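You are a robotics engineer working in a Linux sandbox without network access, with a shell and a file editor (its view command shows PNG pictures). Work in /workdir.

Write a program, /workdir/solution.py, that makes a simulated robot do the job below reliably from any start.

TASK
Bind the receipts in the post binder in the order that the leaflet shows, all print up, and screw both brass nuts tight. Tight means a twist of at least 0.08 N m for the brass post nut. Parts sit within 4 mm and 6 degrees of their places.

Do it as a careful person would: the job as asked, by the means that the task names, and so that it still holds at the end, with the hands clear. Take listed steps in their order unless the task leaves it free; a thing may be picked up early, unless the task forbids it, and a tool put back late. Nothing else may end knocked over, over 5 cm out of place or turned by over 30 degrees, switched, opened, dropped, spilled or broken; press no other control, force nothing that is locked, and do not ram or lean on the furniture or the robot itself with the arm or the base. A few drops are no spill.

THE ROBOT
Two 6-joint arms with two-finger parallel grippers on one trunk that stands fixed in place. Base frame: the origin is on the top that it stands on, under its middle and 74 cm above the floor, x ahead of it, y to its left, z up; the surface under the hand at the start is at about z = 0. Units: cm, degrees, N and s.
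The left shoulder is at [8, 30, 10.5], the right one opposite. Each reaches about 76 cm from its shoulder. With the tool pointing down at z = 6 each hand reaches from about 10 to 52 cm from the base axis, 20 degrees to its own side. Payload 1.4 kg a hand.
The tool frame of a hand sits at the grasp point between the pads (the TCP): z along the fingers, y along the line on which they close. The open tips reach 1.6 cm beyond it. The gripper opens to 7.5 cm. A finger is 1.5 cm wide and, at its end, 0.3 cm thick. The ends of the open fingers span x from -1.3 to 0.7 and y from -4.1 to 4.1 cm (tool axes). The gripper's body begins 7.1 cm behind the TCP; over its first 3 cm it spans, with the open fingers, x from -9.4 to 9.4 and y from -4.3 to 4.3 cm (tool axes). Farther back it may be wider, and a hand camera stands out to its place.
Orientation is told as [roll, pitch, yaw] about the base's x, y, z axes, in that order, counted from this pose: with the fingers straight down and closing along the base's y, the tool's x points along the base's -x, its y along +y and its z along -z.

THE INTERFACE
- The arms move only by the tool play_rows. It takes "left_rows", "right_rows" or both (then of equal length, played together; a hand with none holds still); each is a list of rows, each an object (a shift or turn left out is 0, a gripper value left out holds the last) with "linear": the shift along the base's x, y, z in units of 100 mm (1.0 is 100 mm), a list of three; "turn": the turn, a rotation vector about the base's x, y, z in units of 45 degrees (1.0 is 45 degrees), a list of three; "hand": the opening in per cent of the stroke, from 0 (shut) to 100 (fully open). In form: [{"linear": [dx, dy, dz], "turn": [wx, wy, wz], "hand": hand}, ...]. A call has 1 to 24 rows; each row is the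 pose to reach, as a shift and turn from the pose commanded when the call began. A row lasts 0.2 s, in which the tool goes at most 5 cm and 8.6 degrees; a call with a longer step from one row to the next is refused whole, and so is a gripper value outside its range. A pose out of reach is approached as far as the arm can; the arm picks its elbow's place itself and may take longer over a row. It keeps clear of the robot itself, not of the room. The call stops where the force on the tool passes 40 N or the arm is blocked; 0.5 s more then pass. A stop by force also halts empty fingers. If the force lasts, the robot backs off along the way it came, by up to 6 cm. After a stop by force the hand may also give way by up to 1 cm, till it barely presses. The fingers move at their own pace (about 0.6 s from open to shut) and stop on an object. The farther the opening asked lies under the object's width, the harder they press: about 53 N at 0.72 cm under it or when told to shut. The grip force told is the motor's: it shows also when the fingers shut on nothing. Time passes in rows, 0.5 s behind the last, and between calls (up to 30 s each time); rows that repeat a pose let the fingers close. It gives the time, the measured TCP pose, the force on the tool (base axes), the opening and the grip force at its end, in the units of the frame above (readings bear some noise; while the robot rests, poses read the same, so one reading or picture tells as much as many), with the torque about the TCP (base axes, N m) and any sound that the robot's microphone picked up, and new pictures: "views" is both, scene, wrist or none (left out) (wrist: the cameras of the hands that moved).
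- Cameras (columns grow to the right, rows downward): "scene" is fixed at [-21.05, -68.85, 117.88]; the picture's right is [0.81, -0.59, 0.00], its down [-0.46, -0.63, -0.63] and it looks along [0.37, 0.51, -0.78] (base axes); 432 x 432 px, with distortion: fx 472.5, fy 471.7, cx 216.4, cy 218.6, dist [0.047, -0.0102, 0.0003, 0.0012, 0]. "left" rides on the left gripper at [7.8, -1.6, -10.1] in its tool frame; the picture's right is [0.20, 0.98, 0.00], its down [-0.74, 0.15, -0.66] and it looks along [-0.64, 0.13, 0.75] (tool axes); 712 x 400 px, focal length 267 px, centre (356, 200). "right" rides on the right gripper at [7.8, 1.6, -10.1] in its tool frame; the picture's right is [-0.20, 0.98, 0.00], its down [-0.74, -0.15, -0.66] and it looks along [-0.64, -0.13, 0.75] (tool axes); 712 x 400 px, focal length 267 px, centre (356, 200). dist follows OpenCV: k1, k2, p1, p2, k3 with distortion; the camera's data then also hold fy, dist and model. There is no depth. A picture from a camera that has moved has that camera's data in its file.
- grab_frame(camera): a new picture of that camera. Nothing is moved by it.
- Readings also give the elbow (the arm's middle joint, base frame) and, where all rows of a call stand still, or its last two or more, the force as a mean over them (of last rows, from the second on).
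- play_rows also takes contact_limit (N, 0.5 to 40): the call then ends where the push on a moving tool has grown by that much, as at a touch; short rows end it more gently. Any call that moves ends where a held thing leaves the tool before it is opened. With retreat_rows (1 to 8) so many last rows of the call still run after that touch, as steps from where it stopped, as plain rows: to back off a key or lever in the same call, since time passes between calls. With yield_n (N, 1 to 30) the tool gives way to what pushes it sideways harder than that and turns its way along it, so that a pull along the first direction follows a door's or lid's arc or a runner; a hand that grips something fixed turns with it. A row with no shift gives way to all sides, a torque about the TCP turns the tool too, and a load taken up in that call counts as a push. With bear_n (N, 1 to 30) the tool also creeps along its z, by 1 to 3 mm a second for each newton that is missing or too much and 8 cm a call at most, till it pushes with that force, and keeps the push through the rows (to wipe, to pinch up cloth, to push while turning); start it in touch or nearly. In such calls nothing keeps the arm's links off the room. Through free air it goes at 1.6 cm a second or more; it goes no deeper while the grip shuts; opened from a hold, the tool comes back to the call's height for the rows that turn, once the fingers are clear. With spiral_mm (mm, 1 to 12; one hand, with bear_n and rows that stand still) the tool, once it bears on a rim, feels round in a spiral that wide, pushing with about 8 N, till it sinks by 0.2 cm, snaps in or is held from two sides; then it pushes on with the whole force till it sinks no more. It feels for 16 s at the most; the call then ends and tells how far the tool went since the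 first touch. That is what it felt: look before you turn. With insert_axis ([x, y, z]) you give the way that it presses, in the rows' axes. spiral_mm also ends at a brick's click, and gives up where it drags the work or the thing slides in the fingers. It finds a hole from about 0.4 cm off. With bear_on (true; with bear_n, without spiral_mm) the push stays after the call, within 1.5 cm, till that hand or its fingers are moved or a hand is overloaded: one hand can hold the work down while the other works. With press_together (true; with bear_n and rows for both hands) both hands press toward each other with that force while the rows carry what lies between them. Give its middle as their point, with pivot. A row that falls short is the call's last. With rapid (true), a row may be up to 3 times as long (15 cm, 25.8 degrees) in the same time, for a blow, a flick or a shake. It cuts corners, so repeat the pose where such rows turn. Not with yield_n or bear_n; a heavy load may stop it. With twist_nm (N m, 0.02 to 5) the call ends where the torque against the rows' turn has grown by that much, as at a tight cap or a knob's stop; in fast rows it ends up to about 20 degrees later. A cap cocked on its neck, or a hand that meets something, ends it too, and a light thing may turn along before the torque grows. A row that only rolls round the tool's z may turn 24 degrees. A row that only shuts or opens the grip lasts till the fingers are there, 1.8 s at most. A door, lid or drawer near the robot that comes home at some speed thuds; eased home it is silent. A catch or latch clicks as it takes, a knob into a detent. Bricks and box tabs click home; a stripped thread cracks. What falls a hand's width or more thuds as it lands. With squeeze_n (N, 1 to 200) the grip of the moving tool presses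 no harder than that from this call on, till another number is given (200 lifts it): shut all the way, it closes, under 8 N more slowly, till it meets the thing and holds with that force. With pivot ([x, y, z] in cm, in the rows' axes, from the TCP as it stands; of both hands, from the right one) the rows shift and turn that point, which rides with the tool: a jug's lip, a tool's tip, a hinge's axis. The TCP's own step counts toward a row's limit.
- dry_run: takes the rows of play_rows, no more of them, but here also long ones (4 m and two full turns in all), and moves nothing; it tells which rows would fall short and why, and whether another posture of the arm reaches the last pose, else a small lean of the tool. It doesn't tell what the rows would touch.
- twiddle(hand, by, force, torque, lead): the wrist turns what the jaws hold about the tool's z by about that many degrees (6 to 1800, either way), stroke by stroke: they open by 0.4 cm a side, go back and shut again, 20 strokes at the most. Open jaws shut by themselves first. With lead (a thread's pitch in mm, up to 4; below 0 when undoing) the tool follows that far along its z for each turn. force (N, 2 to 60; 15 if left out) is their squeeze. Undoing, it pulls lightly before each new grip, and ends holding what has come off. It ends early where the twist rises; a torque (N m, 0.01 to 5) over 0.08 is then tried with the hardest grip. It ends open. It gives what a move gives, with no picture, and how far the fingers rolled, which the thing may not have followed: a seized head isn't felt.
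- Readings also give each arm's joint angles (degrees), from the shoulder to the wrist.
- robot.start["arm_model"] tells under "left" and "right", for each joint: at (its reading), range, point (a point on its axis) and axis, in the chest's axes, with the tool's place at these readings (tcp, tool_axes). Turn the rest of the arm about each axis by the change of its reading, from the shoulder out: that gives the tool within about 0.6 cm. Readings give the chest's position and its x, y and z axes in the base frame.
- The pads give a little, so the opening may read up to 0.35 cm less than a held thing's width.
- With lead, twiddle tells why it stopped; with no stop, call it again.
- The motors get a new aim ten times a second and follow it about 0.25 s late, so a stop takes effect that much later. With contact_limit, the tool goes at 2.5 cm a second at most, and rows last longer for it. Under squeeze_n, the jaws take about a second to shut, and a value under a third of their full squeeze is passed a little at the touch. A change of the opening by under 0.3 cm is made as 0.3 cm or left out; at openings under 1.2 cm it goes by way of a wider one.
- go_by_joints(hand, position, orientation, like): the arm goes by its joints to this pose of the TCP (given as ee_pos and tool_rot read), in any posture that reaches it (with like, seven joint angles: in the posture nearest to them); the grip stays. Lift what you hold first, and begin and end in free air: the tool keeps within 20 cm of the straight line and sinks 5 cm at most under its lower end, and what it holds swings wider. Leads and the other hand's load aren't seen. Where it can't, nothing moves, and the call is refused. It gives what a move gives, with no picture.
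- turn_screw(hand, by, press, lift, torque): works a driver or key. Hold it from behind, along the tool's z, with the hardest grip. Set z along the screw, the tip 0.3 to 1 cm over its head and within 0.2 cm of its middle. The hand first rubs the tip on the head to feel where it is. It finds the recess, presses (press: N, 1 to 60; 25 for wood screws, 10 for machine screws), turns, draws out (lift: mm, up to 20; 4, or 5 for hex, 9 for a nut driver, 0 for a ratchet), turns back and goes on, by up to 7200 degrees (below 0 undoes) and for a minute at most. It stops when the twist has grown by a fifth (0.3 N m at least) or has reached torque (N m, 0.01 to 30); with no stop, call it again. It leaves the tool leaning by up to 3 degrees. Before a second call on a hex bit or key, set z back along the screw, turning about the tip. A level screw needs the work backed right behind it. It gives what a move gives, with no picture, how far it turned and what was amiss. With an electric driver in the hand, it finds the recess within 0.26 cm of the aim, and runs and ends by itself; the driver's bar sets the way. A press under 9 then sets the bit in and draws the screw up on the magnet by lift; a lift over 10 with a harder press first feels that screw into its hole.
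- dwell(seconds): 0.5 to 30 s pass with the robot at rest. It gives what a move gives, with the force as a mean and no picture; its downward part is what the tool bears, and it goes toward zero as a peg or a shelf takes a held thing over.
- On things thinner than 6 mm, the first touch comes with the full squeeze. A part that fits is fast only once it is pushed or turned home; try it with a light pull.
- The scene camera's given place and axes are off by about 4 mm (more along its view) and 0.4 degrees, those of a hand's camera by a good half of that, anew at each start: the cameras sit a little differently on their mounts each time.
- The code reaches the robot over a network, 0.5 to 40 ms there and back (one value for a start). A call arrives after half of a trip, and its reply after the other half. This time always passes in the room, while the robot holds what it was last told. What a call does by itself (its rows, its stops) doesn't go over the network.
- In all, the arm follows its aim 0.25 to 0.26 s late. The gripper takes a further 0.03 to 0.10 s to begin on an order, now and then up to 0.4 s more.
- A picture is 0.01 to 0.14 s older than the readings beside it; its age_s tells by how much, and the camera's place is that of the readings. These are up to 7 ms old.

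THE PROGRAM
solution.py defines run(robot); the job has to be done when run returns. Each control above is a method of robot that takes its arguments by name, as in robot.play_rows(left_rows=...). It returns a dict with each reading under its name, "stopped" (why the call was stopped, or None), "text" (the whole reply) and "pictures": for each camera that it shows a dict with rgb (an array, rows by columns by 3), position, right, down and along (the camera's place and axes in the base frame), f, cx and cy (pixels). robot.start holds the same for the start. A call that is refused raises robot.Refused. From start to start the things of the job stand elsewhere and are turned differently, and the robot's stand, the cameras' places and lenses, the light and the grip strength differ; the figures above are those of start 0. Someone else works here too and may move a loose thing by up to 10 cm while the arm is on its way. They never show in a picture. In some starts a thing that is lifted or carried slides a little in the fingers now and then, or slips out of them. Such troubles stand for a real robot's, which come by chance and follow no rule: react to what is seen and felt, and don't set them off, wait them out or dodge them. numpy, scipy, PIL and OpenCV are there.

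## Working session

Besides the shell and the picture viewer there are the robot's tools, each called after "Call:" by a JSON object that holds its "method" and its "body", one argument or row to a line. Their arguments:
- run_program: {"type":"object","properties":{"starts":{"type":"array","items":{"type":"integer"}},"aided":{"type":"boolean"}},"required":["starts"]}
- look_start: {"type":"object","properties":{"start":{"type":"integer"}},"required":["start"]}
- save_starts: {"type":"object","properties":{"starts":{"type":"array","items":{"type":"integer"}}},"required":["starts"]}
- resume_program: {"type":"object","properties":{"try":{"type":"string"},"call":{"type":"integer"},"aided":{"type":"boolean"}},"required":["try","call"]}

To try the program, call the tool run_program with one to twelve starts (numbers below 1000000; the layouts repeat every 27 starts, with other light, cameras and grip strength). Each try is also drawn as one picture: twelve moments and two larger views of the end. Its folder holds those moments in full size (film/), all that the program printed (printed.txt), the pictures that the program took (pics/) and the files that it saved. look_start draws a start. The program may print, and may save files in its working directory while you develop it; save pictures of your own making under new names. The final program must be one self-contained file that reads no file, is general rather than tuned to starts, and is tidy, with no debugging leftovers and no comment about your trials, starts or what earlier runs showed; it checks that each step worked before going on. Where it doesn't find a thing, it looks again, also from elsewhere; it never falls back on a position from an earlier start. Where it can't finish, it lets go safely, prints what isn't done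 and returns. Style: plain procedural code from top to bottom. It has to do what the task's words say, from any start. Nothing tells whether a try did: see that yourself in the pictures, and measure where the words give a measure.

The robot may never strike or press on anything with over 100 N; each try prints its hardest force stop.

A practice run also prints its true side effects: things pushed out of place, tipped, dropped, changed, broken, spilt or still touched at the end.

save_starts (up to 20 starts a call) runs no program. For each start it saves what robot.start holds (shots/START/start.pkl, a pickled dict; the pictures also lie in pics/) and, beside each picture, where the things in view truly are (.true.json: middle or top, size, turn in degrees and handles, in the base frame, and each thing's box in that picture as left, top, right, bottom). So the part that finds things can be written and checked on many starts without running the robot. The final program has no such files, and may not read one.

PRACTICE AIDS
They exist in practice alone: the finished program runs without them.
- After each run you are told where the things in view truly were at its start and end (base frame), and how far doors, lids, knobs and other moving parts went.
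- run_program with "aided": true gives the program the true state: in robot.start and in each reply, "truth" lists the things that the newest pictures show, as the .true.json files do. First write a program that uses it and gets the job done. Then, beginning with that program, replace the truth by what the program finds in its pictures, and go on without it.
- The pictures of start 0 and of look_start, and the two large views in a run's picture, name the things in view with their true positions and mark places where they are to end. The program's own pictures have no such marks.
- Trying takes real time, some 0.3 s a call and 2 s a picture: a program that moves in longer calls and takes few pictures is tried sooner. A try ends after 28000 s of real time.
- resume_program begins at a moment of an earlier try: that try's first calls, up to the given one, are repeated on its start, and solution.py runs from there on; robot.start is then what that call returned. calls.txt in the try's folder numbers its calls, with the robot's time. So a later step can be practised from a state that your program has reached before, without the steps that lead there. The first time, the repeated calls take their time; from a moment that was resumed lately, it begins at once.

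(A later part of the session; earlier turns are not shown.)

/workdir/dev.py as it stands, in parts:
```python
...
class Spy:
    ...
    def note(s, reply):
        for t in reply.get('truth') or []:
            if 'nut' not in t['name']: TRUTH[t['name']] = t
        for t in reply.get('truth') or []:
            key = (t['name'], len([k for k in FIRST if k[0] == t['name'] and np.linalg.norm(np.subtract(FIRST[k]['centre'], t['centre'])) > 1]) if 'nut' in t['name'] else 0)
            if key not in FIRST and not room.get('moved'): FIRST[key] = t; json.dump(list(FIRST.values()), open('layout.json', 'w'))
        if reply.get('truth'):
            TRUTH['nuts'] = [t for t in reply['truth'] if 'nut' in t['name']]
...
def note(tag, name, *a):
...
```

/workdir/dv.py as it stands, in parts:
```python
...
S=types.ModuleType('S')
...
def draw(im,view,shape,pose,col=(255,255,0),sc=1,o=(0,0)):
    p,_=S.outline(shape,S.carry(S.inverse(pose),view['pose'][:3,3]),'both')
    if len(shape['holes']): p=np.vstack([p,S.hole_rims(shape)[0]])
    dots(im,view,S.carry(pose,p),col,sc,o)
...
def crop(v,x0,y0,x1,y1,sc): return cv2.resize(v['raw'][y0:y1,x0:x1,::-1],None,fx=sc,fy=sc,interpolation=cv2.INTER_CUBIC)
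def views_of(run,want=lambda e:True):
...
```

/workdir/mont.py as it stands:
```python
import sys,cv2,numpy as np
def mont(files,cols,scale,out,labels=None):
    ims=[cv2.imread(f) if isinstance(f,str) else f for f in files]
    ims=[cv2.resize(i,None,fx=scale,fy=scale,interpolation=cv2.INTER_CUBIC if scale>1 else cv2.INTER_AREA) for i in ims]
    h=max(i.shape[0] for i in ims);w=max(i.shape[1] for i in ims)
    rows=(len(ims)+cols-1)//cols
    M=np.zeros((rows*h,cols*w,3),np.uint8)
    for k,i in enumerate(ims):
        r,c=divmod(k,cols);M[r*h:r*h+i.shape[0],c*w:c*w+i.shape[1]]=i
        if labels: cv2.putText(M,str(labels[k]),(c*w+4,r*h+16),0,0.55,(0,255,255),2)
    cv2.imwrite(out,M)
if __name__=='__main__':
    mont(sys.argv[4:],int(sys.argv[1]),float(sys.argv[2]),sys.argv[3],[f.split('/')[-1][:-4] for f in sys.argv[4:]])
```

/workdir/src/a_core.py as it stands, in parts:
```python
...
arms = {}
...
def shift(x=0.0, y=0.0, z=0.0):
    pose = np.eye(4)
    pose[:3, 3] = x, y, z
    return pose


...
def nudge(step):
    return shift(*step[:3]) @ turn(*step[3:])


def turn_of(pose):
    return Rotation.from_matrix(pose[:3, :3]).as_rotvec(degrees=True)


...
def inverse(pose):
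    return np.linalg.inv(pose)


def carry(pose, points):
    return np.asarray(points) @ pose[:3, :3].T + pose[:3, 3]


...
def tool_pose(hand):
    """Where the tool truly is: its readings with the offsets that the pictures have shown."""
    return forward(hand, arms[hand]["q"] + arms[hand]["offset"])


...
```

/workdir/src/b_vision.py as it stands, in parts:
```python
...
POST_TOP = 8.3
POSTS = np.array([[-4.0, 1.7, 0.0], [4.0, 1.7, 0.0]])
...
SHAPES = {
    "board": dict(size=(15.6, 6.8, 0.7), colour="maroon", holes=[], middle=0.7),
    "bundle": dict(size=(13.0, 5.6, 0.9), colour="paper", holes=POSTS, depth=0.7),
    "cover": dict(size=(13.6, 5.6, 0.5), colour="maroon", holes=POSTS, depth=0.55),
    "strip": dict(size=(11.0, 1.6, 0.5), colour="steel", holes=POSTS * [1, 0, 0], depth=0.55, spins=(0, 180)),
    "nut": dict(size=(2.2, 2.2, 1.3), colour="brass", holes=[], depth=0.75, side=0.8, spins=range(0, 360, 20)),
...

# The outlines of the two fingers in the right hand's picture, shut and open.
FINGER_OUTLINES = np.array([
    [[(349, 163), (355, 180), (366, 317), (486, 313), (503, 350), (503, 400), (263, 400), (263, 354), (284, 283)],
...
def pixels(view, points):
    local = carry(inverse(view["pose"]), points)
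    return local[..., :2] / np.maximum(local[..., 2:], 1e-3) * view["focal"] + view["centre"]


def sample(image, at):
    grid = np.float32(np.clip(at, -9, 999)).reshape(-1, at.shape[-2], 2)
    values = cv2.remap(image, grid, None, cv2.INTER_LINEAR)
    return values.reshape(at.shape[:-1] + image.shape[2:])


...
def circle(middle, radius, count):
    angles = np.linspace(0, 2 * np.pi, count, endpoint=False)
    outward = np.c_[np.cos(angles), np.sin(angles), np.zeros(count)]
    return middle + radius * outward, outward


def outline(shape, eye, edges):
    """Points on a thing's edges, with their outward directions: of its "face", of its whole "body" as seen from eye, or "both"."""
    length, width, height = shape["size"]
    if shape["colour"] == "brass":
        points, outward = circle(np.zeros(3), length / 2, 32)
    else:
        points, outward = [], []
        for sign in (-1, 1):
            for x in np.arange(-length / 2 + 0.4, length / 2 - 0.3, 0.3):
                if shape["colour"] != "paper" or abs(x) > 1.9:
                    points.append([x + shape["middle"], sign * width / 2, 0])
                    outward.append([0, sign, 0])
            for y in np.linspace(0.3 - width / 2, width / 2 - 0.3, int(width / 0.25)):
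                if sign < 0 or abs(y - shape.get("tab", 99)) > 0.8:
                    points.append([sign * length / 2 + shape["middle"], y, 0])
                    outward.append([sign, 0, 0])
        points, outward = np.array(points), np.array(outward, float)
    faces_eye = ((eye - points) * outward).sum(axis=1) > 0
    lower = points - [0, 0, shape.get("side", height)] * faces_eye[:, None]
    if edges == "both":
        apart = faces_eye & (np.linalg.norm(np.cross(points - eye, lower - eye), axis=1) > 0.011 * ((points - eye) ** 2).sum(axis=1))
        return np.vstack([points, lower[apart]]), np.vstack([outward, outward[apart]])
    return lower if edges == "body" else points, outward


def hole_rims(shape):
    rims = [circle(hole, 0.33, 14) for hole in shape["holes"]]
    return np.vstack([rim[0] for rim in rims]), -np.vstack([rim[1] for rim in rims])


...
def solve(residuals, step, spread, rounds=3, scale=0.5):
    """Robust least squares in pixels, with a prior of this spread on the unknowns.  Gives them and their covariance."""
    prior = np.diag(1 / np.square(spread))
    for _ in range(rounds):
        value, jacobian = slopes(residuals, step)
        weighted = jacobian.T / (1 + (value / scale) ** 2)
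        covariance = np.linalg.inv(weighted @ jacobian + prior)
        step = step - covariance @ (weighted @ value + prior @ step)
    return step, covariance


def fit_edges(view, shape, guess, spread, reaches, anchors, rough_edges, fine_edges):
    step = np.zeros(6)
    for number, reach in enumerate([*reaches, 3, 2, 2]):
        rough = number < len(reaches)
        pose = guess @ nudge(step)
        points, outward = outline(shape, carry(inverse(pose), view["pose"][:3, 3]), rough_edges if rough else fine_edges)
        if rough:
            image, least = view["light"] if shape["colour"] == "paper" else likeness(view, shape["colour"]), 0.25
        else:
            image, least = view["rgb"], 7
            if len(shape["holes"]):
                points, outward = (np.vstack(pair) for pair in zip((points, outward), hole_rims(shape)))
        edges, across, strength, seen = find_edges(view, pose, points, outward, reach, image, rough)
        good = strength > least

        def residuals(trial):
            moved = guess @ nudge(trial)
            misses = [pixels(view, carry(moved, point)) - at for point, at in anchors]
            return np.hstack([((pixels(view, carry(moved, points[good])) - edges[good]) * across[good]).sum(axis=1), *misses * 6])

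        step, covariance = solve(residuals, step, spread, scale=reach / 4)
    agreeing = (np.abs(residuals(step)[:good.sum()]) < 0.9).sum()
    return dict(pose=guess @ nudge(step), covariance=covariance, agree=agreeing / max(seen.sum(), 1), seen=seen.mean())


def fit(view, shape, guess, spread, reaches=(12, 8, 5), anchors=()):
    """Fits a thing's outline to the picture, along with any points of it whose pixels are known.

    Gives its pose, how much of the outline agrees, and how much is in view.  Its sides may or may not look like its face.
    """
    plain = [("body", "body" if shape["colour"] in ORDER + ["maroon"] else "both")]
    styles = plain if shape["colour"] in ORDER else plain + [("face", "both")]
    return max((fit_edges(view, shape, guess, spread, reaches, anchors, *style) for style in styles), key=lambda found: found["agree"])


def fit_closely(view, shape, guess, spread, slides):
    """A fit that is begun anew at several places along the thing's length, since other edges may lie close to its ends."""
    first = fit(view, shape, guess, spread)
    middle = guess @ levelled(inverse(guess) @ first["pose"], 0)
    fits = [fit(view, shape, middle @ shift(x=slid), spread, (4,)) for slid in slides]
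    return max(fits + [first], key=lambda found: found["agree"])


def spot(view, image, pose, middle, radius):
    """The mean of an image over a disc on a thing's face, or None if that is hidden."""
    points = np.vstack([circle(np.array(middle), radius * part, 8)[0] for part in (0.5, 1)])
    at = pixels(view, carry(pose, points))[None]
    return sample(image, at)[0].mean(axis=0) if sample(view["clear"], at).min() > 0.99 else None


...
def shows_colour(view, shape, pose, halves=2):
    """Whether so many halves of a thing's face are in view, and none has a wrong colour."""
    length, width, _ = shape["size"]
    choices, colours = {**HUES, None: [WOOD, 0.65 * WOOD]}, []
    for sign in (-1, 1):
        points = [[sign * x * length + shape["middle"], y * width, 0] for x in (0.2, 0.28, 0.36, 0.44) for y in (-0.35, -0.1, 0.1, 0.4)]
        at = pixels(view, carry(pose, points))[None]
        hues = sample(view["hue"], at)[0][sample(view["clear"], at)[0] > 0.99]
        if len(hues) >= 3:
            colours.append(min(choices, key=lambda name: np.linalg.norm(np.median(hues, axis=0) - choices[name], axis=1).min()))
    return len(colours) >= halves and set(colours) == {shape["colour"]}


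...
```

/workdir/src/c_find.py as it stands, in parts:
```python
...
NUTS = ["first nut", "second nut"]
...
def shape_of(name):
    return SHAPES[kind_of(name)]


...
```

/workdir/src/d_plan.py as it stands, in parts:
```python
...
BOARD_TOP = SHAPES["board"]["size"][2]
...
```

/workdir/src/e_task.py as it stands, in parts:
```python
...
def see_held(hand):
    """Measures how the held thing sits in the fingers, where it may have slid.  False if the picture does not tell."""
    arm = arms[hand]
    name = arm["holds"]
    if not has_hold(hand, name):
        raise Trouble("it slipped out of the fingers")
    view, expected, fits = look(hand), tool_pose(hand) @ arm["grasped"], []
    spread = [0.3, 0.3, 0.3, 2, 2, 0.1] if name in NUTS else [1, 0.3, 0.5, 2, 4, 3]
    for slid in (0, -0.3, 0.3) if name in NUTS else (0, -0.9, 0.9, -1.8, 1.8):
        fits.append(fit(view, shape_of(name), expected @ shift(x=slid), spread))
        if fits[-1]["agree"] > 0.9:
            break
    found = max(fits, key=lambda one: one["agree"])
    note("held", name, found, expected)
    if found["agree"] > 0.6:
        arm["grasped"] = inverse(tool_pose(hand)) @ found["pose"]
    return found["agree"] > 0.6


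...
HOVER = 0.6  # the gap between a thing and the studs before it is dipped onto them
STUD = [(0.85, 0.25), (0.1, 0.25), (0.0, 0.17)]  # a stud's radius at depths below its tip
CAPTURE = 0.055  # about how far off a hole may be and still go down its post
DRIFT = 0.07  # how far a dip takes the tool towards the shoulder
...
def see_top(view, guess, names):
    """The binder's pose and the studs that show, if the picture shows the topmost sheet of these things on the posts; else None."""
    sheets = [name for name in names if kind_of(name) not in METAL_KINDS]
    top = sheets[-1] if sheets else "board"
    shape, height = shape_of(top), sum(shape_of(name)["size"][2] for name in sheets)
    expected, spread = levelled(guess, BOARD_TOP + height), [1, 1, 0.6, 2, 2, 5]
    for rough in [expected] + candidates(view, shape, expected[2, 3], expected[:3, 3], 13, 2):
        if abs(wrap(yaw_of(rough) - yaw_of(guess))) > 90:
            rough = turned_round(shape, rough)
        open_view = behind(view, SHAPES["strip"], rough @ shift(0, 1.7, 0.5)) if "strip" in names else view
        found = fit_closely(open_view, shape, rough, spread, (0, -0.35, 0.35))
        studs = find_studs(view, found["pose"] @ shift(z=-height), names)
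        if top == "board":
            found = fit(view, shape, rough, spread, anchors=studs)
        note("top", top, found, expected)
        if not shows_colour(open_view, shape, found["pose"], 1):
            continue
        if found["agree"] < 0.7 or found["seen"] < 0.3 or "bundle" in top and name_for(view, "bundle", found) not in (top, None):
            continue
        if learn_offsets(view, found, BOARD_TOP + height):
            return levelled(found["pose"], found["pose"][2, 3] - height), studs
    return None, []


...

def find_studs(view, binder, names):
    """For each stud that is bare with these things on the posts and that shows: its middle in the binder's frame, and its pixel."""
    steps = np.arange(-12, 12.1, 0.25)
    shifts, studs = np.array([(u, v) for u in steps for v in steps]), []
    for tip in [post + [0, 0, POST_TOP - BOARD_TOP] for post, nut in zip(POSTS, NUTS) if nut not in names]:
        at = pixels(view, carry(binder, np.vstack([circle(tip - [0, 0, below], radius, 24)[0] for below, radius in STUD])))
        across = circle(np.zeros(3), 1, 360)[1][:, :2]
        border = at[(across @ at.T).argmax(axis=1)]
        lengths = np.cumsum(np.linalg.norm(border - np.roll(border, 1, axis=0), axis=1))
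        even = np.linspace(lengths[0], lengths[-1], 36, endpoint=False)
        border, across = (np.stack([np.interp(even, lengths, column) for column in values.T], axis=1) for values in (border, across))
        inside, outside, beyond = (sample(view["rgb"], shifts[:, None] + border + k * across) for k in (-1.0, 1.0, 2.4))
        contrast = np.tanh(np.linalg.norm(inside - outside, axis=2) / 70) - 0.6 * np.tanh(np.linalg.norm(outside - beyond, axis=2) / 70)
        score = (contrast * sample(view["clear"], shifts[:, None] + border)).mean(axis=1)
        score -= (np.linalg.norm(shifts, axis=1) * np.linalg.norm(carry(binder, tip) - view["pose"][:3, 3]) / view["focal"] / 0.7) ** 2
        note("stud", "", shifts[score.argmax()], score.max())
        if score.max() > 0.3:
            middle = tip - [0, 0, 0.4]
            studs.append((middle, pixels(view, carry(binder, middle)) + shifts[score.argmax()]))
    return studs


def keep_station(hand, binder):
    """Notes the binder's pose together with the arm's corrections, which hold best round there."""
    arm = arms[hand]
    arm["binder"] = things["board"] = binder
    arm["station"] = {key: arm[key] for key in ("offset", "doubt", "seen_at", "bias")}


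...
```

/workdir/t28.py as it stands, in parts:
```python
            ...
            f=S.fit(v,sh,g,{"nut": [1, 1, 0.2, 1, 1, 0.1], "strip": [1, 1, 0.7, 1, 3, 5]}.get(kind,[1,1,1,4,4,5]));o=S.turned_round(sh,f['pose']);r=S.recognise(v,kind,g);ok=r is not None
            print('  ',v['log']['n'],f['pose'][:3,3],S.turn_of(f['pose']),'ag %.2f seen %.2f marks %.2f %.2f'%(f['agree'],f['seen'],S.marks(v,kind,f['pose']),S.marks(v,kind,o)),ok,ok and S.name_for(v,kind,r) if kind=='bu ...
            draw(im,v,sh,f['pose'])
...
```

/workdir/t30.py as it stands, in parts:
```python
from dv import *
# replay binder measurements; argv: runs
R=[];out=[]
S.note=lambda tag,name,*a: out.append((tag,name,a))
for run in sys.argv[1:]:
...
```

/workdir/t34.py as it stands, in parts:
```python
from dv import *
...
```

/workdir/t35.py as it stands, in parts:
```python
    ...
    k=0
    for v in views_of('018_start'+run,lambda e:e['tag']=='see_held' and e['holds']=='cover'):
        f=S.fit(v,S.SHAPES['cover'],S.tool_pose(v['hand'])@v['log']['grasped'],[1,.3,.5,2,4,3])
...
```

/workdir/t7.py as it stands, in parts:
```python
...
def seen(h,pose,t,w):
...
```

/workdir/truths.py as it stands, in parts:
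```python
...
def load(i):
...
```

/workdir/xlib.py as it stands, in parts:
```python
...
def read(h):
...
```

```bash
cd /workdir; python3 - <<'E'
s=open('src/b_vision.py').read()
a=s.index('def outline(');b=s.index('def hole_rims')
s=s[:a]+'''def rectangle(length, width):
    """Points along a rectangle's sides, with their outward directions."""
    xs, ys = np.arange(0.4 - length / 2, length / 2 - 0.3, 0.3), np.linspace(0.3 - width / 2, width / 2 - 0.3, int(width / 0.25))
    sides = [(x, sign * width / 2, 0, 0, sign, 0) for sign in (-1, 1) for x in xs]
    ends = [(sign * length / 2, y, 0, sign, 0, 0) for sign in (-1, 1) for y in ys]
    return np.hsplit(np.array(sides + ends), 2)


def outline(shape, eye, edges):
    """Points on a thing's edges, with their outward directions: of its "face", of its whole "body" as seen from eye, or "both"."""
    length, width, height = shape["size"]
    points, outward = circle(np.zeros(3), length / 2, 32) if shape["colour"] == "brass" else rectangle(length, width)
    under_band = (shape["colour"] == "paper") & (np.abs(points[:, 0]) < 1.9)
    at_tab = (outward[:, 0] > 0) & (np.abs(points[:, 1] - shape.get("tab", 99)) < 0.8)
    points, outward = points[~under_band & ~at_tab] + [shape["middle"], 0, 0], outward[~under_band & ~at_tab]
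    faces_eye = ((eye - points) * outward).sum(axis=1) > 0
    lower = points - [0, 0, shape.get("side", height)] * faces_eye[:, None]
    parts = [(lower if edges == "body" else points, outward)]
    if edges == "both":
        distinct = np.linalg.norm(np.cross(points - eye, lower - eye), axis=1) > 0.011 * ((points - eye) ** 2).sum(axis=1)
        parts.append((lower[distinct], outward[distinct]))
    if "label" in shape:
        border, inward = rectangle(*shape["label"][:2])
        parts.append((border + [0, shape["label"][2], 0], -inward))
    return [np.vstack(column) for column in zip(*parts)]


'''+s[b:]
s=s.replace('colour="maroon", holes=POSTS, depth=0.55),','colour="maroon", holes=POSTS, depth=0.55, label=(8.0, 2.2, -1.0)),')
s=s.replace('''    fits = [fit(view, shape, middle @ shift(x=slid), spread, (4,)) for slid in slides]
''','''    fits = [fit(view, shape, start, spread, (4,)) for start in [guess] + [middle @ shift(x=slid) for slid in slides]]
''')
s=s.replace("for x in (0.2, 0.28, 0.36, 0.44) for y in (-0.35, -0.1, 0.1, 0.4)]","for x in (0.2, 0.28, 0.36, 0.44) for y in (-0.42, -0.1, 0.1, 0.4)]")
open('src/b_vision.py','w').write(s)
E
python3 t34.py 38:674 38:695 38:700 38:705 38:716 38:721 38:728 38:747 29:462 27:468 29:465 27:474| cut -c1-150;  python3 t30.py 018_start{27,29,38} | cut -c1-150 | grep "strip\|nut" | tail -50; cat t19.py | cut -c1-250
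```

```text
38:674 cover 0.98 [0.07 0.02 0.12] [ 0.08 -0.04 -0.66] [0.01 0.02 0.05 0.8  0.41 0.22]
38:695 cover 0.96 [ 0.24 -0.15  0.22] [ 0.76 -1.65 -0.58] [0.04 0.02 0.08 0.83 0.67 0.22]
38:700 cover 0.96 [0.27 0.21 0.05] [ 0.35 -0.74 -0.17] [0.02 0.01 0.03 0.8  0.51 0.17]
38:705 cover 0.88 [0.36 0.44 0.04] [ 0.72 -0.6  -0.5 ] [0.02 0.01 0.03 0.64 0.47 0.17]
38:716 cover 0.97 [ 0.21 -0.15  0.2 ] [ 0.79 -1.25 -0.91] [0.05 0.03 0.08 0.74 0.55 0.25]
38:721 cover 0.57 [-0.11 -0.03  0.37] [-0.46 -0.87  1.27] [0.07 0.03 0.12 1.06 0.8  0.43]
38:728 cover 1.00 [ 0.41 -0.36 -0.  ] [-0.22 -0.09 -0.33] [0.03 0.01 0.07 1.25 0.51 0.22]
38:747 cover 1.00 [0.1  0.1  0.13] [-0.09 -0.09  0.08] [0.02 0.01 0.06 1.29 0.45 0.22]
29:462 cover 0.96 [0.02 0.03 0.07] [0.79 0.95 0.11] [0.03 0.01 0.05 1.02 0.44 0.14]
27:468 cover 0.89 [-0.07  0.01  0.15] [-0.05 -0.39  0.22] [0.06 0.01 0.08 1.07 0.34 0.17]
29:465 cover 0.72 [-0.1   0.03 -0.17] [-0.34  0.05  0.37] [0.02 0.01 0.03 0.95 0.34 0.12]
27:474 cover 0.81 [-0.05  0.01  0.03] [-0.02  0.54 -0.1 ] [0.01 0.01 0.03 1.05 0.35 0.11]
27 468 bind ['strip'] True [0.89 0.51 0.67 1.  ] [0.28 0.36] [-0.11  2.76] [-0.   -0.08  0.21 -0.17 -0.06 -0.43]
29 462 bind ['strip'] True [0.96 0.5  0.95 1.  ] [0.3  0.66] [ 0.84 -1.77] [ 0.    0.02  0.05  0.1  -0.    1.39]
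38 674 bind ['strip'] False [0.98 0.55 0.34 0.5  0.28 0.66] [0.11 0.03]  [0. 0. 0. 0. 0. 0.]
38 695 meas ['strip'] True [0.96 0.45 0.72 1.  ] [0.61 0.42] [ 0.91 -0.18  1.61  1.38] [-0.    0.46 -0.4  -0.11  0.61 -0.05]
38 700 meas ['strip'] False [0.96 0.5  0.58 0.46] [0.13 0.22]  [0. 0. 0. 0. 0. 0.]
38 705 meas ['strip'] False [0.88 0.64 0.58 0.5 ] [0.32 0.19]  [0. 0. 0. 0. 0. 0.]
38 710 meas ['strip'] False [0.83 0.57 0.5  0.5 ] [0.3  0.17]  [0. 0. 0. 0. 0. 0.]
38 716 meas ['strip'] True [0.97 0.43 0.82 0.96] [0.44 0.57] [ 2.04 -0.85  1.67  1.13] [ 0.    0.16  0.06 -0.09  0.53 -1.12]
38 721 meas ['strip'] False [0.57 0.42 0.6  0.41] [0.23 0.17]  [0. 0. 0. 0. 0. 0.]
38 728 meas ['strip'] True [1.   0.42 0.98 1.  ] [0.51 0.44] [-0.46 -1.04 -0.22 -0.51] [-0.   -0.02  0.01 -0.11  0.03  0.07]
38 747 bind ['first nut'] True [1.   0.44 0.84 1.   0.87 1.  ] [0.58] [-0.22 -0.25] [ 0.   -0.19  0.35 -0.13  0.04  0.07]
from dv import *
ims=[]
for run,ks in (('018_start27',(0,1,5)),('018_start29',(0,2)),('018_start38',(0,1))):
  V=list(views_of(run,lambda e:e['holds']=='strip'))
  for k in ks:
    v=V[k];e=v['log'];pose=S.forward(v['hand'],v['q']+e['offset'])@V[0]['log']['grasped']
    x0=300 if v['hand']=='right' else 316
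    im=crop(v,x0,55,x0+96,255,3);dots(im,v,S.carry(pose,S.hole_rims(S.SHAPES['strip'])[0]),sc=3,o=(x0,55))
    m=cv2.resize(v['clear'][55:255,x0:x0+96],None,fx=3,fy=3);im[cv2.Canny(np.uint8(m*255),50,100)>0]=(0,0,255)
    cv2.putText(im,str(e['n']),(5,30),0,1,(0,255,255),2);ims.append(im)
cv2.imwrite('v/a.png',np.hstack(ims))
```

```bash
cd /workdir; sed -i 's/for x in (0.2, 0.28, 0.36, 0.44) for y in (-0.42, -0.1, 0.1, 0.4)\]/for x in (0.2, 0.33, 0.39, 0.45) for y in (-0.4, -0.15, 0.1, 0.4)]/' src/b_vision.py; python3 t30.py 018_start38 | cut -c1-150 | grep "strip\|nut"
cat > t36.py <<'E'
from dv import *
# held strip fits
ims=[]
for run in sys.argv[1:]:
  g=None
  for k,v in enumerate(views_of(run,lambda e:e['holds']=='strip' and e['tag']=='see_held')):
    e=v['log'];T=S.tool_pose(v['hand']);g=e['grasped'] if g is None else g
    f=S.fit_closely(v,S.SHAPES['strip'],T@g,[1,.2,.25,1.5,3,2],(0,-.35,.35,-.7,.7));d=S.inverse(T@g)@f['pose'];g=S.inverse(T)@f['pose']
    print(run[-2:],e['n'],'%.2f %.2f'%(f['agree'],f['seen']),g[:3,3],S.turn_of(d),np.sqrt(np.diag(f['covariance'])))
    if k in(0,1,5):
        x0=300 if v['hand']=='right' else 316
        im=crop(v,x0,0,x0+96,255,2.5);draw(im,v,S.SHAPES['strip'],f['pose'],(0,0,255),2.5,(x0,0));cv2.putText(im,str(e['n']),(5,30),0,1,(0,255,255),2);ims.append(im)
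cv2.imwrite('v/a.png',np.hstack(ims))
E
python3 t36.py 018_start{27,29,38}
```

```text
38 674 bind ['strip'] True [0.98 0.55 0.95 1.  ] [0.52 0.68] [ 1.5  -2.76 -0.25  1.28] [ 0.   -0.15  0.29 -0.09  0.04 -0.04]
38 695 meas ['strip'] True [0.96 0.45 0.72 1.  ] [0.61 0.42] [ 0.91 -0.18  1.61  1.38] [-0.    0.46 -0.4  -0.11  0.61 -0.05]
38 700 meas ['strip'] True [0.96 0.5  0.71 1.  ] [0.6  0.43] [ 2.17 -0.67  0.45  0.75] [-0.    0.09 -0.1  -0.03  0.31 -0.02]
38 705 meas ['strip'] True [0.88 0.64 0.73 1.  ] [0.68 0.41] [ 2.2  -0.14  0.47  1.66] [ 0.    0.05  0.01  0.08  0.31 -0.05]
38 710 meas ['strip'] True [0.83 0.57 0.76 1.  ] [0.67 0.4 ] [ 2.14  0.77  2.75 -1.9 ] [ 0.   -0.05  0.14  0.21  0.09 -0.05]
38 716 meas ['strip'] True [0.97 0.43 0.82 0.96] [0.44 0.57] [ 2.04 -0.85  1.67  1.13] [ 0.    0.16  0.06 -0.09  0.53 -1.12]
38 721 meas ['strip'] False [0.57 0.42 0.6  0.41] [0.23 0.17]  [0. 0. 0. 0. 0. 0.]
38 728 meas ['strip'] True [1.   0.42 0.98 1.  ] [0.51 0.44] [-0.46 -1.04 -0.22 -0.51] [-0.   -0.02  0.01 -0.11  0.03  0.07]
38 747 bind ['first nut'] True [1.   0.44 0.84 1.   0.87 1.  ] [0.58] [-0.22 -0.25] [ 0.   -0.19  0.35 -0.13  0.04  0.07]
27 432 0.72 0.56 [-0.22  0.12  1.44] [-0.58  0.21  0.06] [0.06 0.02 0.06 1.26 0.53 0.2 ]
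27 434 0.76 0.55 [-0.38  0.14  1.54] [-0.52  0.86 -0.39] [0.08 0.02 0.08 1.26 0.55 0.17]
27 441 0.89 0.56 [-0.33  0.11  1.7 ] [-0.68  0.89  0.35] [0.07 0.01 0.07 1.16 0.54 0.17]
27 445 0.88 0.56 [-0.34  0.11  1.77] [-0.46  0.29  0.1 ] [0.06 0.01 0.06 1.18 0.54 0.18]
27 449 0.89 0.56 [-0.32  0.11  1.74] [-0.52  0.5   0.08] [0.07 0.01 0.07 1.17 0.54 0.17]
27 453 0.92 0.55 [-0.28  0.12  1.68] [0.02 1.21 0.03] [0.06 0.01 0.06 1.15 0.56 0.18]
27 457 0.93 0.56 [-0.34  0.1   1.8 ] [-0.64  1.83  0.23] [0.07 0.01 0.06 1.12 0.47 0.17]
27 461 0.94 0.56 [-0.33  0.1   1.8 ] [-0.33  0.93  0.09] [0.07 0.01 0.06 1.12 0.49 0.17]
29 427 0.80 0.55 [-0.54  0.02  1.24] [-0.38 -0.74 -0.12] [0.05 0.02 0.08 1.27 0.56 0.17]
29 429 0.85 0.54 [-0.45  0.07  1.02] [-0.59  1.61 -0.31] [0.05 0.02 0.07 1.24 0.52 0.15]
29 433 0.86 0.55 [-0.43  0.06  1.02] [-0.4  -2.1   0.01] [0.05 0.01 0.07 1.26 0.51 0.17]
29 437 0.88 0.55 [-0.24  0.08  0.91] [-0.33  0.59  0.09] [0.04 0.01 0.07 1.22 0.49 0.15]
29 441 0.90 0.55 [-0.41  0.07  0.99] [-0.42 -1.27 -0.13] [0.04 0.01 0.06 1.23 0.51 0.15]
29 446 0.87 0.55 [-0.4   0.07  0.98] [-0.24  1.04 -0.06] [0.04 0.01 0.07 1.24 0.51 0.15]
29 450 0.90 0.55 [-0.4   0.07  0.99] [-0.3  -0.92  0.05] [0.04 0.01 0.06 1.22 0.5  0.15]
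29 455 0.89 0.55 [-0.22  0.09  0.88] [0.11 0.26 0.09] [0.04 0.01 0.07 1.21 0.52 0.15]
38 658 0.78 0.55 [-0.33 -0.2   1.18] [ 0.17 -1.37 -0.36] [0.04 0.02 0.08 1.32 0.68 0.19]
38 660 0.91 0.55 [-0.26 -0.25  1.02] [0.75 1.38 0.19] [0.03 0.01 0.07 1.22 0.58 0.16]
38 666 0.89 0.55 [-0.21 -0.27  0.91] [ 0.67  0.15 -0.05] [0.03 0.01 0.07 1.19 0.64 0.15]
```

View /workdir/v/a.png

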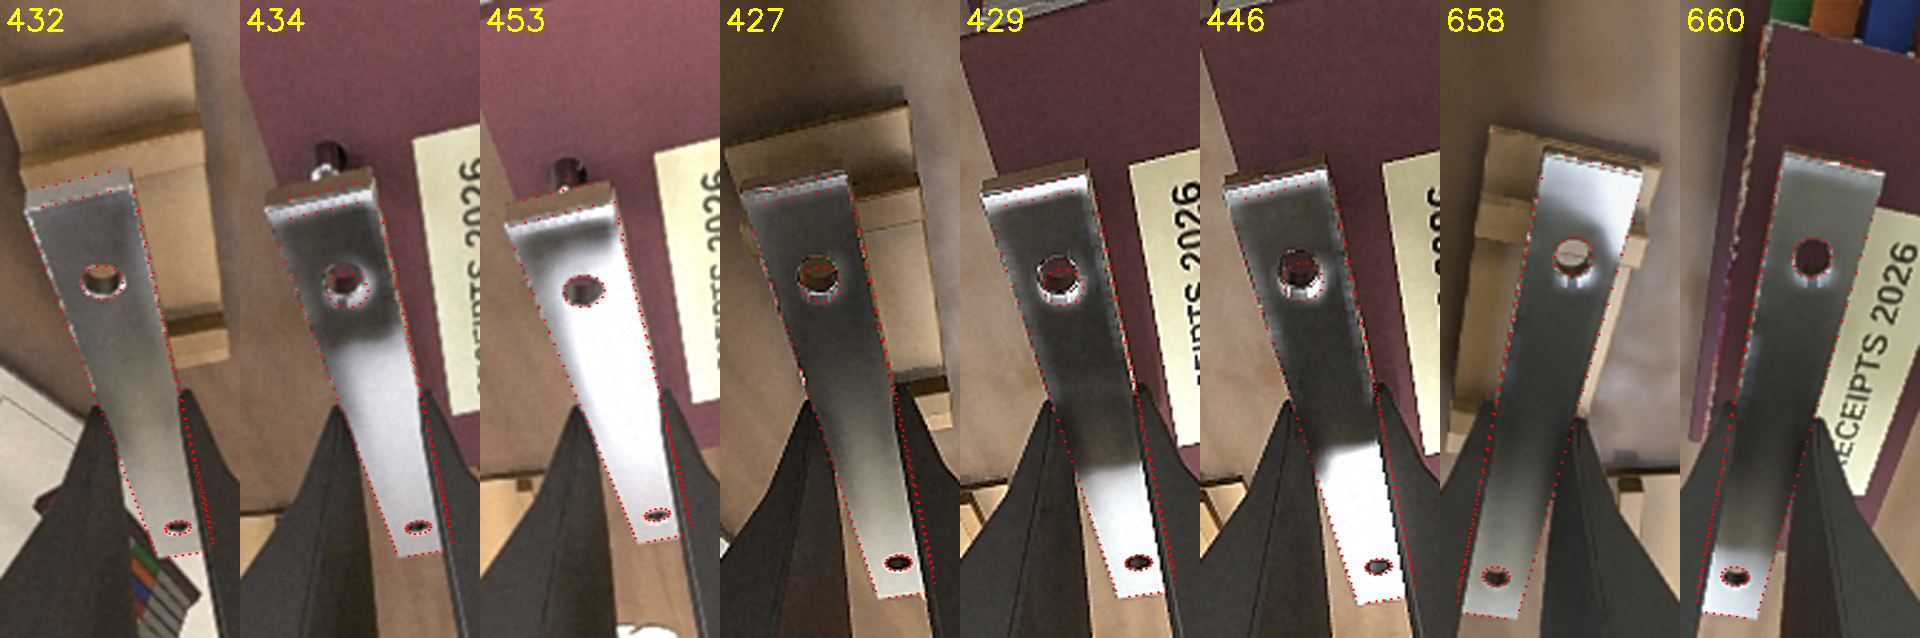

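```bash
cd /workdir; python3 - <<'E'
s=open('src/b_vision.py').read()
a=s.index('    plain = [("body", "body" if');b=s.index('    return max((fit_edges')
s=s[:a]+'''    styles = EDGE_STYLES.get(shape["colour"], [("body", "body")])
'''+s[b:]
s=s.replace('''
# The outlines of the two''','''# Which edges to seek, at first and at last, on things whose sides may or may not look like their faces.
EDGE_STYLES = dict(maroon=[("body", "body"), ("face", "both")], steel=[("body", "body"), ("face", "body")],
                   paper=[("face", "both"), ("body", "both")], brass=[("face", "both"), ("body", "both")])

# The outlines of the two''')
s=s.replace('''    """Fits a thing's outline to the picture, along with any points of it whose pixels are known.

    Gives its pose, how much of the outline agrees, and how much is in view.  Its sides may or may not look like its face.
    """''','''    """Fits a thing's outline, and any points whose pixels are known.  Gives its pose, how much of it agrees, and how much is in view."""''')
s=s.replace("circle(hole, 0.33, 14)","circle(hole, 0.33, 18)")
open('src/b_vision.py','w').write(s)
E
python3 t36.py 018_start{27,29,38} | cut -c1-70
```

```text
27 432 0.70 0.58 [-0.25  0.13  1.37] [ 0.11 -1.19  0.38] [0.06 0.02 0.
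27 434 0.81 0.59 [-0.2   0.13  1.52] [ 0.34  0.71 -0.32] [0.07 0.02 0.
27 441 0.85 0.60 [-0.38  0.09  1.8 ] [-0.29  1.49  0.15] [0.07 0.02 0.
27 445 0.86 0.60 [-0.38  0.08  1.85] [-0.59  0.61  0.01] [0.07 0.02 0.
27 449 0.93 0.60 [-0.38  0.08  1.83] [-0.03  0.39  0.09] [0.07 0.02 0.
27 453 0.93 0.60 [-0.34  0.1   1.78] [-0.01  1.26 -0.04] [0.07 0.02 0.
27 457 0.89 0.60 [-0.39  0.07  1.88] [-0.52  2.    0.18] [0.07 0.02 0.
27 461 0.94 0.58 [-0.38  0.08  1.89] [-0.27  0.9   0.01] [0.08 0.02 0.
29 427 0.83 0.60 [-0.33  0.03  1.14] [-0.14 -1.69  0.22] [0.06 0.02 0.
29 429 0.86 0.59 [-0.24  0.08  0.92] [ 0.76  1.46 -0.25] [0.04 0.02 0.
29 433 0.93 0.60 [-0.25  0.06  0.96] [ 0.05 -2.34  0.02] [0.04 0.02 0.
29 437 0.89 0.60 [-0.26  0.06  0.98] [-0.    1.11 -0.12] [0.04 0.02 0.
29 441 0.93 0.60 [-0.23  0.06  0.95] [-0.36 -1.83  0.07] [0.04 0.02 0.
29 446 0.92 0.60 [-0.23  0.06  0.96] [ 0.22  0.75 -0.01] [0.04 0.02 0.
29 450 0.93 0.60 [-0.23  0.06  0.96] [-0.28 -0.88  0.01] [0.04 0.02 0.
29 455 0.92 0.60 [-0.23  0.06  0.93] [ 0.28  1.11 -0.07] [0.04 0.02 0.
38 658 0.82 0.60 [-0.67 -0.17  1.4 ] [ 0.06 -1.02 -0.31] [0.05 0.02 0.
38 660 0.88 0.62 [-0.4  -0.21  1.24] [-0.62 -0.26 -0.01] [0.04 0.02 0.
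38 666 0.81 0.61 [-0.63 -0.22  1.18] [-0.55  2.09  0.28] [0.03 0.02 0.
```

View /workdir/v/a.png

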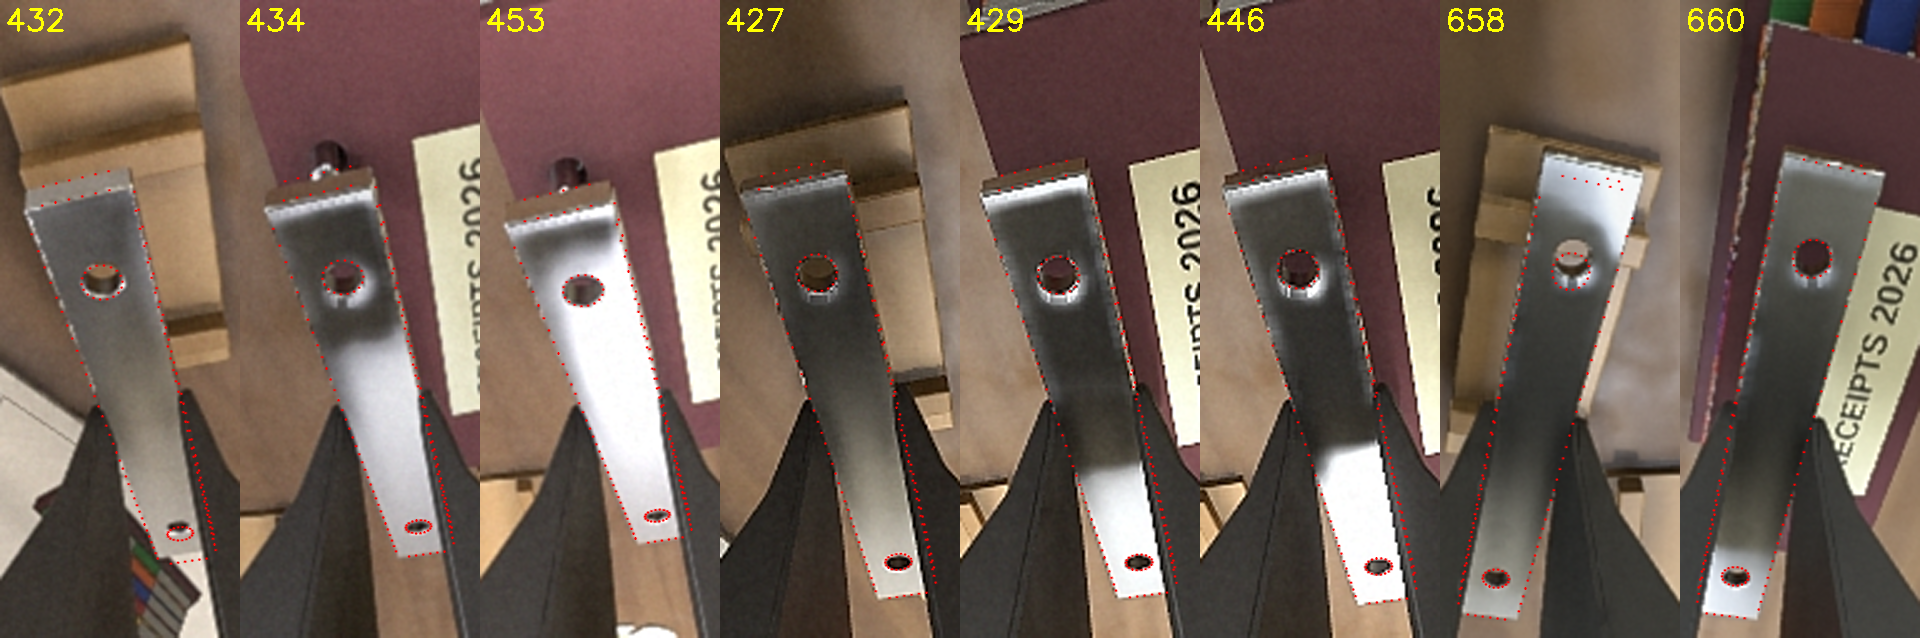

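```bash
cd /workdir; python3 - <<'E'
s=open('src/b_vision.py').read()
s=s.replace('''    step = np.zeros(6)
    for number, reach in enumerate([*reaches, 3, 2, 2]):''','''    def misses(trial):
        return np.ravel([pixels(view, carry(guess @ nudge(trial), point)) - at for point, at in anchors])

    step = solve(misses, np.zeros(6), spread, scale=20)[0]
    for number, reach in enumerate([*reaches, 3, 2, 2]):''')
s=s.replace('''            moved = guess @ nudge(trial)
            misses = [pixels(view, carry(moved, point)) - at for point, at in anchors]
            return np.hstack([((pixels(view, carry(moved, points[good])) - edges[good]) * across[good]).sum(axis=1), *misses * 6])
''','''            gaps = ((pixels(view, carry(guess @ nudge(trial), points[good])) - edges[good]) * across[good]).sum(axis=1)
            return np.r_[gaps, np.tile(misses(trial), 6)]
''')
s=s.replace('''def spot(view''','''def find_rounds(view, pose, middles, rings, slack):
    """Seeks a round feature, made of rings at given heights, within the slack of each of these points.  Gives those found with their pixels."""
    steps = np.arange(-12, 12.1, 0.25)
    shifts, anchors = np.array([(u, v) for u in steps for v in steps]), []
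    for middle in middles:
        at = pixels(view, carry(pose, np.vstack([circle(middle + [0, 0, z], radius, 48)[0] for z, radius in rings])))
        across = circle(np.zeros(3), 1, 360)[1][:, :2]
        border = at[(across @ at.T).argmax(axis=1)]
        lengths = np.cumsum(np.linalg.norm(border - np.roll(border, 1, axis=0), axis=1))
        even = np.linspace(lengths[0], lengths[-1], 36, endpoint=False)
        border, across = (np.stack([np.interp(even, lengths, column) for column in values.T], axis=1) for values in (border, across))
        inside, outside, beyond = (sample(view["rgb"], shifts[:, None] + border + k * across) for k in (-1.0, 1.0, 2.4))
        contrast = np.tanh(np.linalg.norm(inside - outside, axis=2) / 70) - 0.6 * np.tanh(np.linalg.norm(outside - beyond, axis=2) / 70)
        score = (contrast * sample(view["clear"], shifts[:, None] + border)).mean(axis=1)
        score -= (np.linalg.norm(shifts, axis=1) * np.linalg.norm(carry(pose, middle) - view["pose"][:3, 3]) / view["focal"] / slack) ** 2
        note("stud", "", shifts[score.argmax()], score.max())
        if score.max() > 0.28:
            anchors.append((middle, pixels(view, carry(pose, middle)) + shifts[score.argmax()]))
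    return anchors


def spot(view''')
open('src/b_vision.py','w').write(s)
s=open('src/e_task.py').read()
a=s.index('def find_studs(');b=s.index('def keep_station')
s=s[:a]+s[b:]
s=s.replace('''        studs = find_studs(view, found["pose"] @ shift(z=-height), names)
''','''        bare = [middle for middle, nut in zip(STUD_MIDDLES, NUTS) if nut not in names]
        studs = find_rounds(view, found["pose"] @ shift(z=-height), bare, STUD_RINGS, 0.7)
''')
s=s.replace('''STUD = [(0.85, 0.25), (0.1, 0.25), (0.0, 0.17)]  # a stud's radius at depths below its tip
''','''STUD_MIDDLES = POSTS + [0, 0, POST_TOP - BOARD_TOP - 0.4]
STUD_RINGS = [(-0.45, 0.25), (0.3, 0.25), (0.4, 0.17)]  # a stud's radius at heights above its middle
''')
s=s.replace('''    found = max(fits, key=lambda one: one["agree"])
    note("held"''','''    found = max(fits, key=lambda one: one["agree"])
    if name == "strip":
        holes = find_rounds(view, found["pose"], shape_of(name)["holes"], [(0, 0.33)], 2.0)
        found = fit(view, shape_of(name), expected, spread, (4,), holes) if len(holes) == 2 else found
    note("held"''')
s=s.replace("else [1, 0.3, 0.5, 2, 4, 3]","else [1, 0.3, 0.35, 2, 4, 3]")
open('src/e_task.py','w').write(s)
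E
cat > t36.py <<'E'
from dv import *
# held strip fits
ims=[];out=[];S.note=lambda tag,name,*a: out.append((tag,name,a))
for run in sys.argv[1:]:
  g=None
  for k,v in enumerate(views_of(run,lambda e:e['holds']=='strip' and e['tag']=='see_held')):
    e=v['log'];h=v['hand'];T=S.tool_pose(h);g=e['grasped'] if g is None else g;S.arms[h]['grasped']=g;S.look=lambda h:v;out.clear()
    S.see_held(h);f=out[-1][2][0];d=S.inverse(T@g)@f['pose'];g=S.arms[h]['grasped']
    print(run[-2:],e['n'],'%.2f %.2f'%(f['agree'],f['seen']),g[:3,3],S.turn_of(d),np.ravel([[*o[2][0],o[2][1]] for o in out[:-1]]))
    if k in(0,1,2):
        x0=300 if v['hand']=='right' else 316
        im=crop(v,x0,0,x0+96,255,2);draw(im,v,S.SHAPES['strip'],f['pose'],(0,0,255),2,(x0,0));cv2.putText(im,str(e['n']),(5,30),0,1,(0,255,255),2);ims.append(im)
cv2.imwrite('v/a.png',np.hstack(ims))
E
python3 t36.py 018_start{27,29,38} | cut -c1-120
```

```text
27 432 0.67 0.59 [-0.27  0.09  1.57] [ 0.22 -0.67  0.26] [ 2.25  0.75  0.49 -5.25  9.5   0.23]
27 434 0.89 0.60 [-0.3   0.1   1.68] [ 0.89 -0.42 -0.21] [ 0.    0.25  0.45 -1.    0.    0.29]
27 441 0.86 0.60 [-0.39  0.09  1.8 ] [-0.82  2.4  -0.03] [ 0.75  1.    0.68 -1.25  0.    0.31]
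27 445 0.85 0.60 [-0.39  0.08  1.87] [-1.01  0.25  0.2 ] [ 1.    0.75  0.61 -0.75  0.25  0.27]
27 449 0.92 0.60 [-0.38  0.08  1.83] [ 0.22  0.58 -0.01] [ 0.    0.25  0.82 -1.    0.    0.28]
27 453 0.93 0.60 [-0.34  0.1   1.77] [-0.05  1.17  0.03] [-0.25  0.25  0.8  -1.    0.25  0.24]
27 457 0.90 0.60 [-0.38  0.07  1.88] [-0.83  2.03  0.17] [ 0.25  0.    0.81 -0.75 -0.25  0.23]
27 461 0.91 0.58 [-0.38  0.08  1.88] [-0.33  0.91  0.02] [ 0.    0.    0.8  -0.75  0.    0.21]
29 427 0.86 0.60 [-0.34  0.02  1.16] [ 0.21 -1.88  0.18] [ 0.    0.    0.42 -1.    0.25  0.44]
29 429 0.97 0.59 [-0.25  0.06  0.95] [ 2.12  1.22 -0.12] [-0.75 -0.25  0.5  -1.5   0.25  0.49]
29 433 0.93 0.60 [-0.25  0.05  0.96] [-0.17 -2.   -0.05] [ 0.25  0.25  0.58 -1.5   0.25  0.56]
29 437 0.89 0.60 [-0.26  0.06  0.97] [-0.09  1.1  -0.14] [ 0.    0.25  0.62 -1.25  0.5   0.53]
29 441 0.93 0.60 [-0.23  0.06  0.93] [-1.06 -1.71  0.04] [ 0.5   0.25  0.63 -1.25  0.25  0.55]
29 446 0.92 0.60 [-0.23  0.06  0.95] [0.09 0.64 0.03] [ 0.25  0.    0.55 -1.5   0.25  0.55]
29 450 0.94 0.60 [-0.23  0.06  0.94] [-0.77 -0.82  0.  ] [ 0.5   0.25  0.66 -1.5   0.5   0.56]
29 455 0.92 0.60 [-0.23  0.06  0.92] [ 0.64  1.16 -0.05] [ 0.    0.25  0.57 -1.5   0.25  0.55]
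38 658 0.78 0.62 [-0.46 -0.17  1.36] [ 0.1  -2.96 -0.4 ] [ 0.   -0.25  0.65  0.5   1.    0.35]
38 660 0.89 0.62 [-0.4  -0.21  1.23] [-1.45  0.97  0.  ] [ 0.25 -0.5   0.65  1.25  0.75  0.36]
38 666 0.84 0.62 [-0.32 -0.22  1.1 ] [-1.19  0.34 -0.03] [ 0.5  -1.75  0.7   1.25  0.25  0.34]
```

View /workdir/v/a.png

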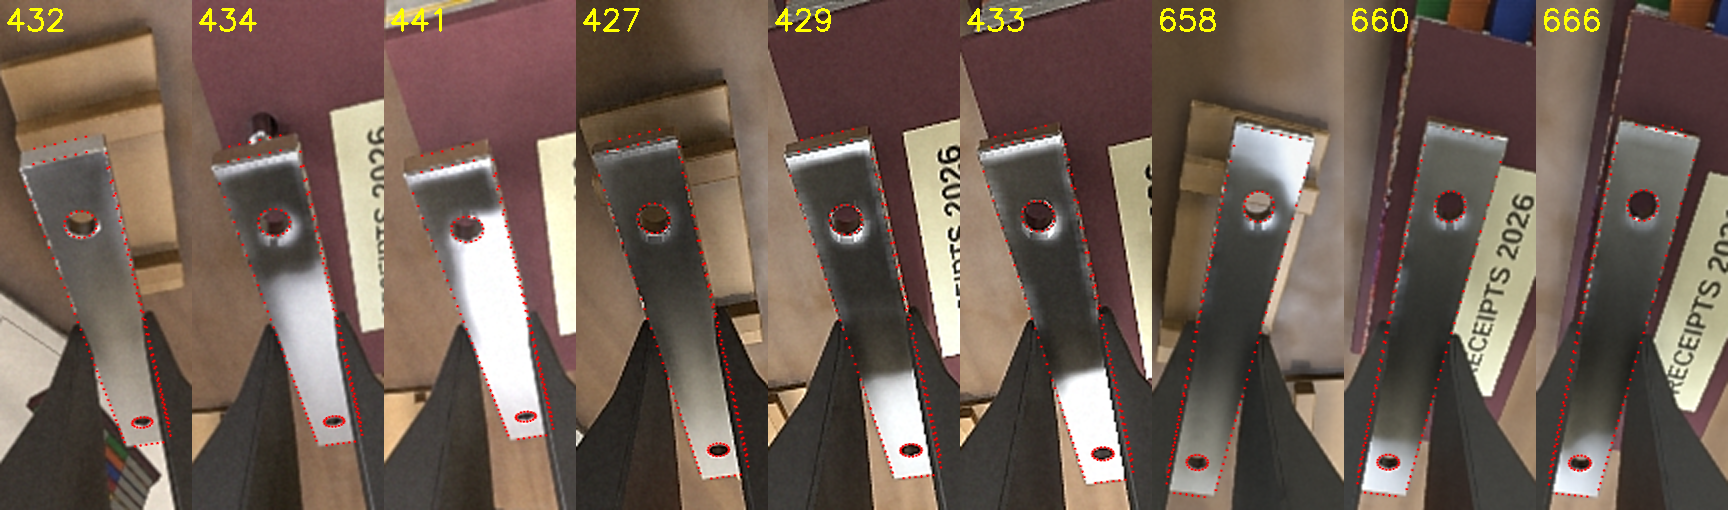

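```bash
cd /workdir; python3 - <<'E'
s=open('src/b_vision.py').read()
s=s.replace('''        score = (contrast * sample(view["clear"], shifts[:, None] + border)).mean(axis=1)
''','''        seen = sample(view["clear"], shifts[:, None] + border)
        score = (contrast * seen).mean(axis=1) / np.maximum(seen.mean(axis=1), 0.6)
''')
open('src/b_vision.py','w').write(s)
E
cat > t37.py <<'E'
from dv import *
ims=[];R={'left':[],'right':[]}
for d in sorted(glob.glob('shots/*'),key=lambda d:int(d[6:])):
    st=pickle.load(open(d+'/start.pkl','rb'))
    for h in S.SIDE:
        p=st['pictures'][h];im=p['rgb'][:,::(1 if h=='right' else -1)];g=cv2.GaussianBlur(np.float32(im[...,0]),(0,0),.7);row=[]
        for x,y in((277,175),(431,148)):
            w=g[y-20:y+30,x-22:x+25];dark=np.median(g[y+35:y+45,x-14:x-8] if x<300 else g[y+35:y+45,x+12:x+18]);m=w<(dark+np.median(w[:6]))/2
            n,l=cv2.connectedComponents(np.uint8(m));k=np.bincount(l[-1][l[-1]>0]).argmax() if l[-1].any() else 1;Y,X=np.nonzero(l==k);t=Y<=Y.min()+1;row+=[X[t].mean()+x-22,Y.min()+y-20]
        R[h].append(row+[p['f'],p['cx'],p['cy'],st[h+'_gripper_width']])
        if len(ims)<8: ims.append(cv2.resize(im[130:300,170:590,::-1],None,fx=1.8,fy=1.8))
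for h in R:
    A=np.array(R[h]);A=np.c_[A,A[:,2]-A[:,0]];print(h,np.median(A,0),1.48*np.median(np.abs(A-np.median(A,0)),0))
mont(ims,2,1,'v/a.png')
E
python3 t37.py
```

```text
left [280.5  172.   432.14 144.   266.7  356.   200.     7.5  154.  ] [4.12 4.44 5.46 7.4  0.   0.   0.   0.   9.13]
right [280.27 172.   433.18 144.   266.7  356.   200.     7.5  152.18] [4.1  2.96 5.92 5.92 0.   0.   0.   0.   5.78]
```

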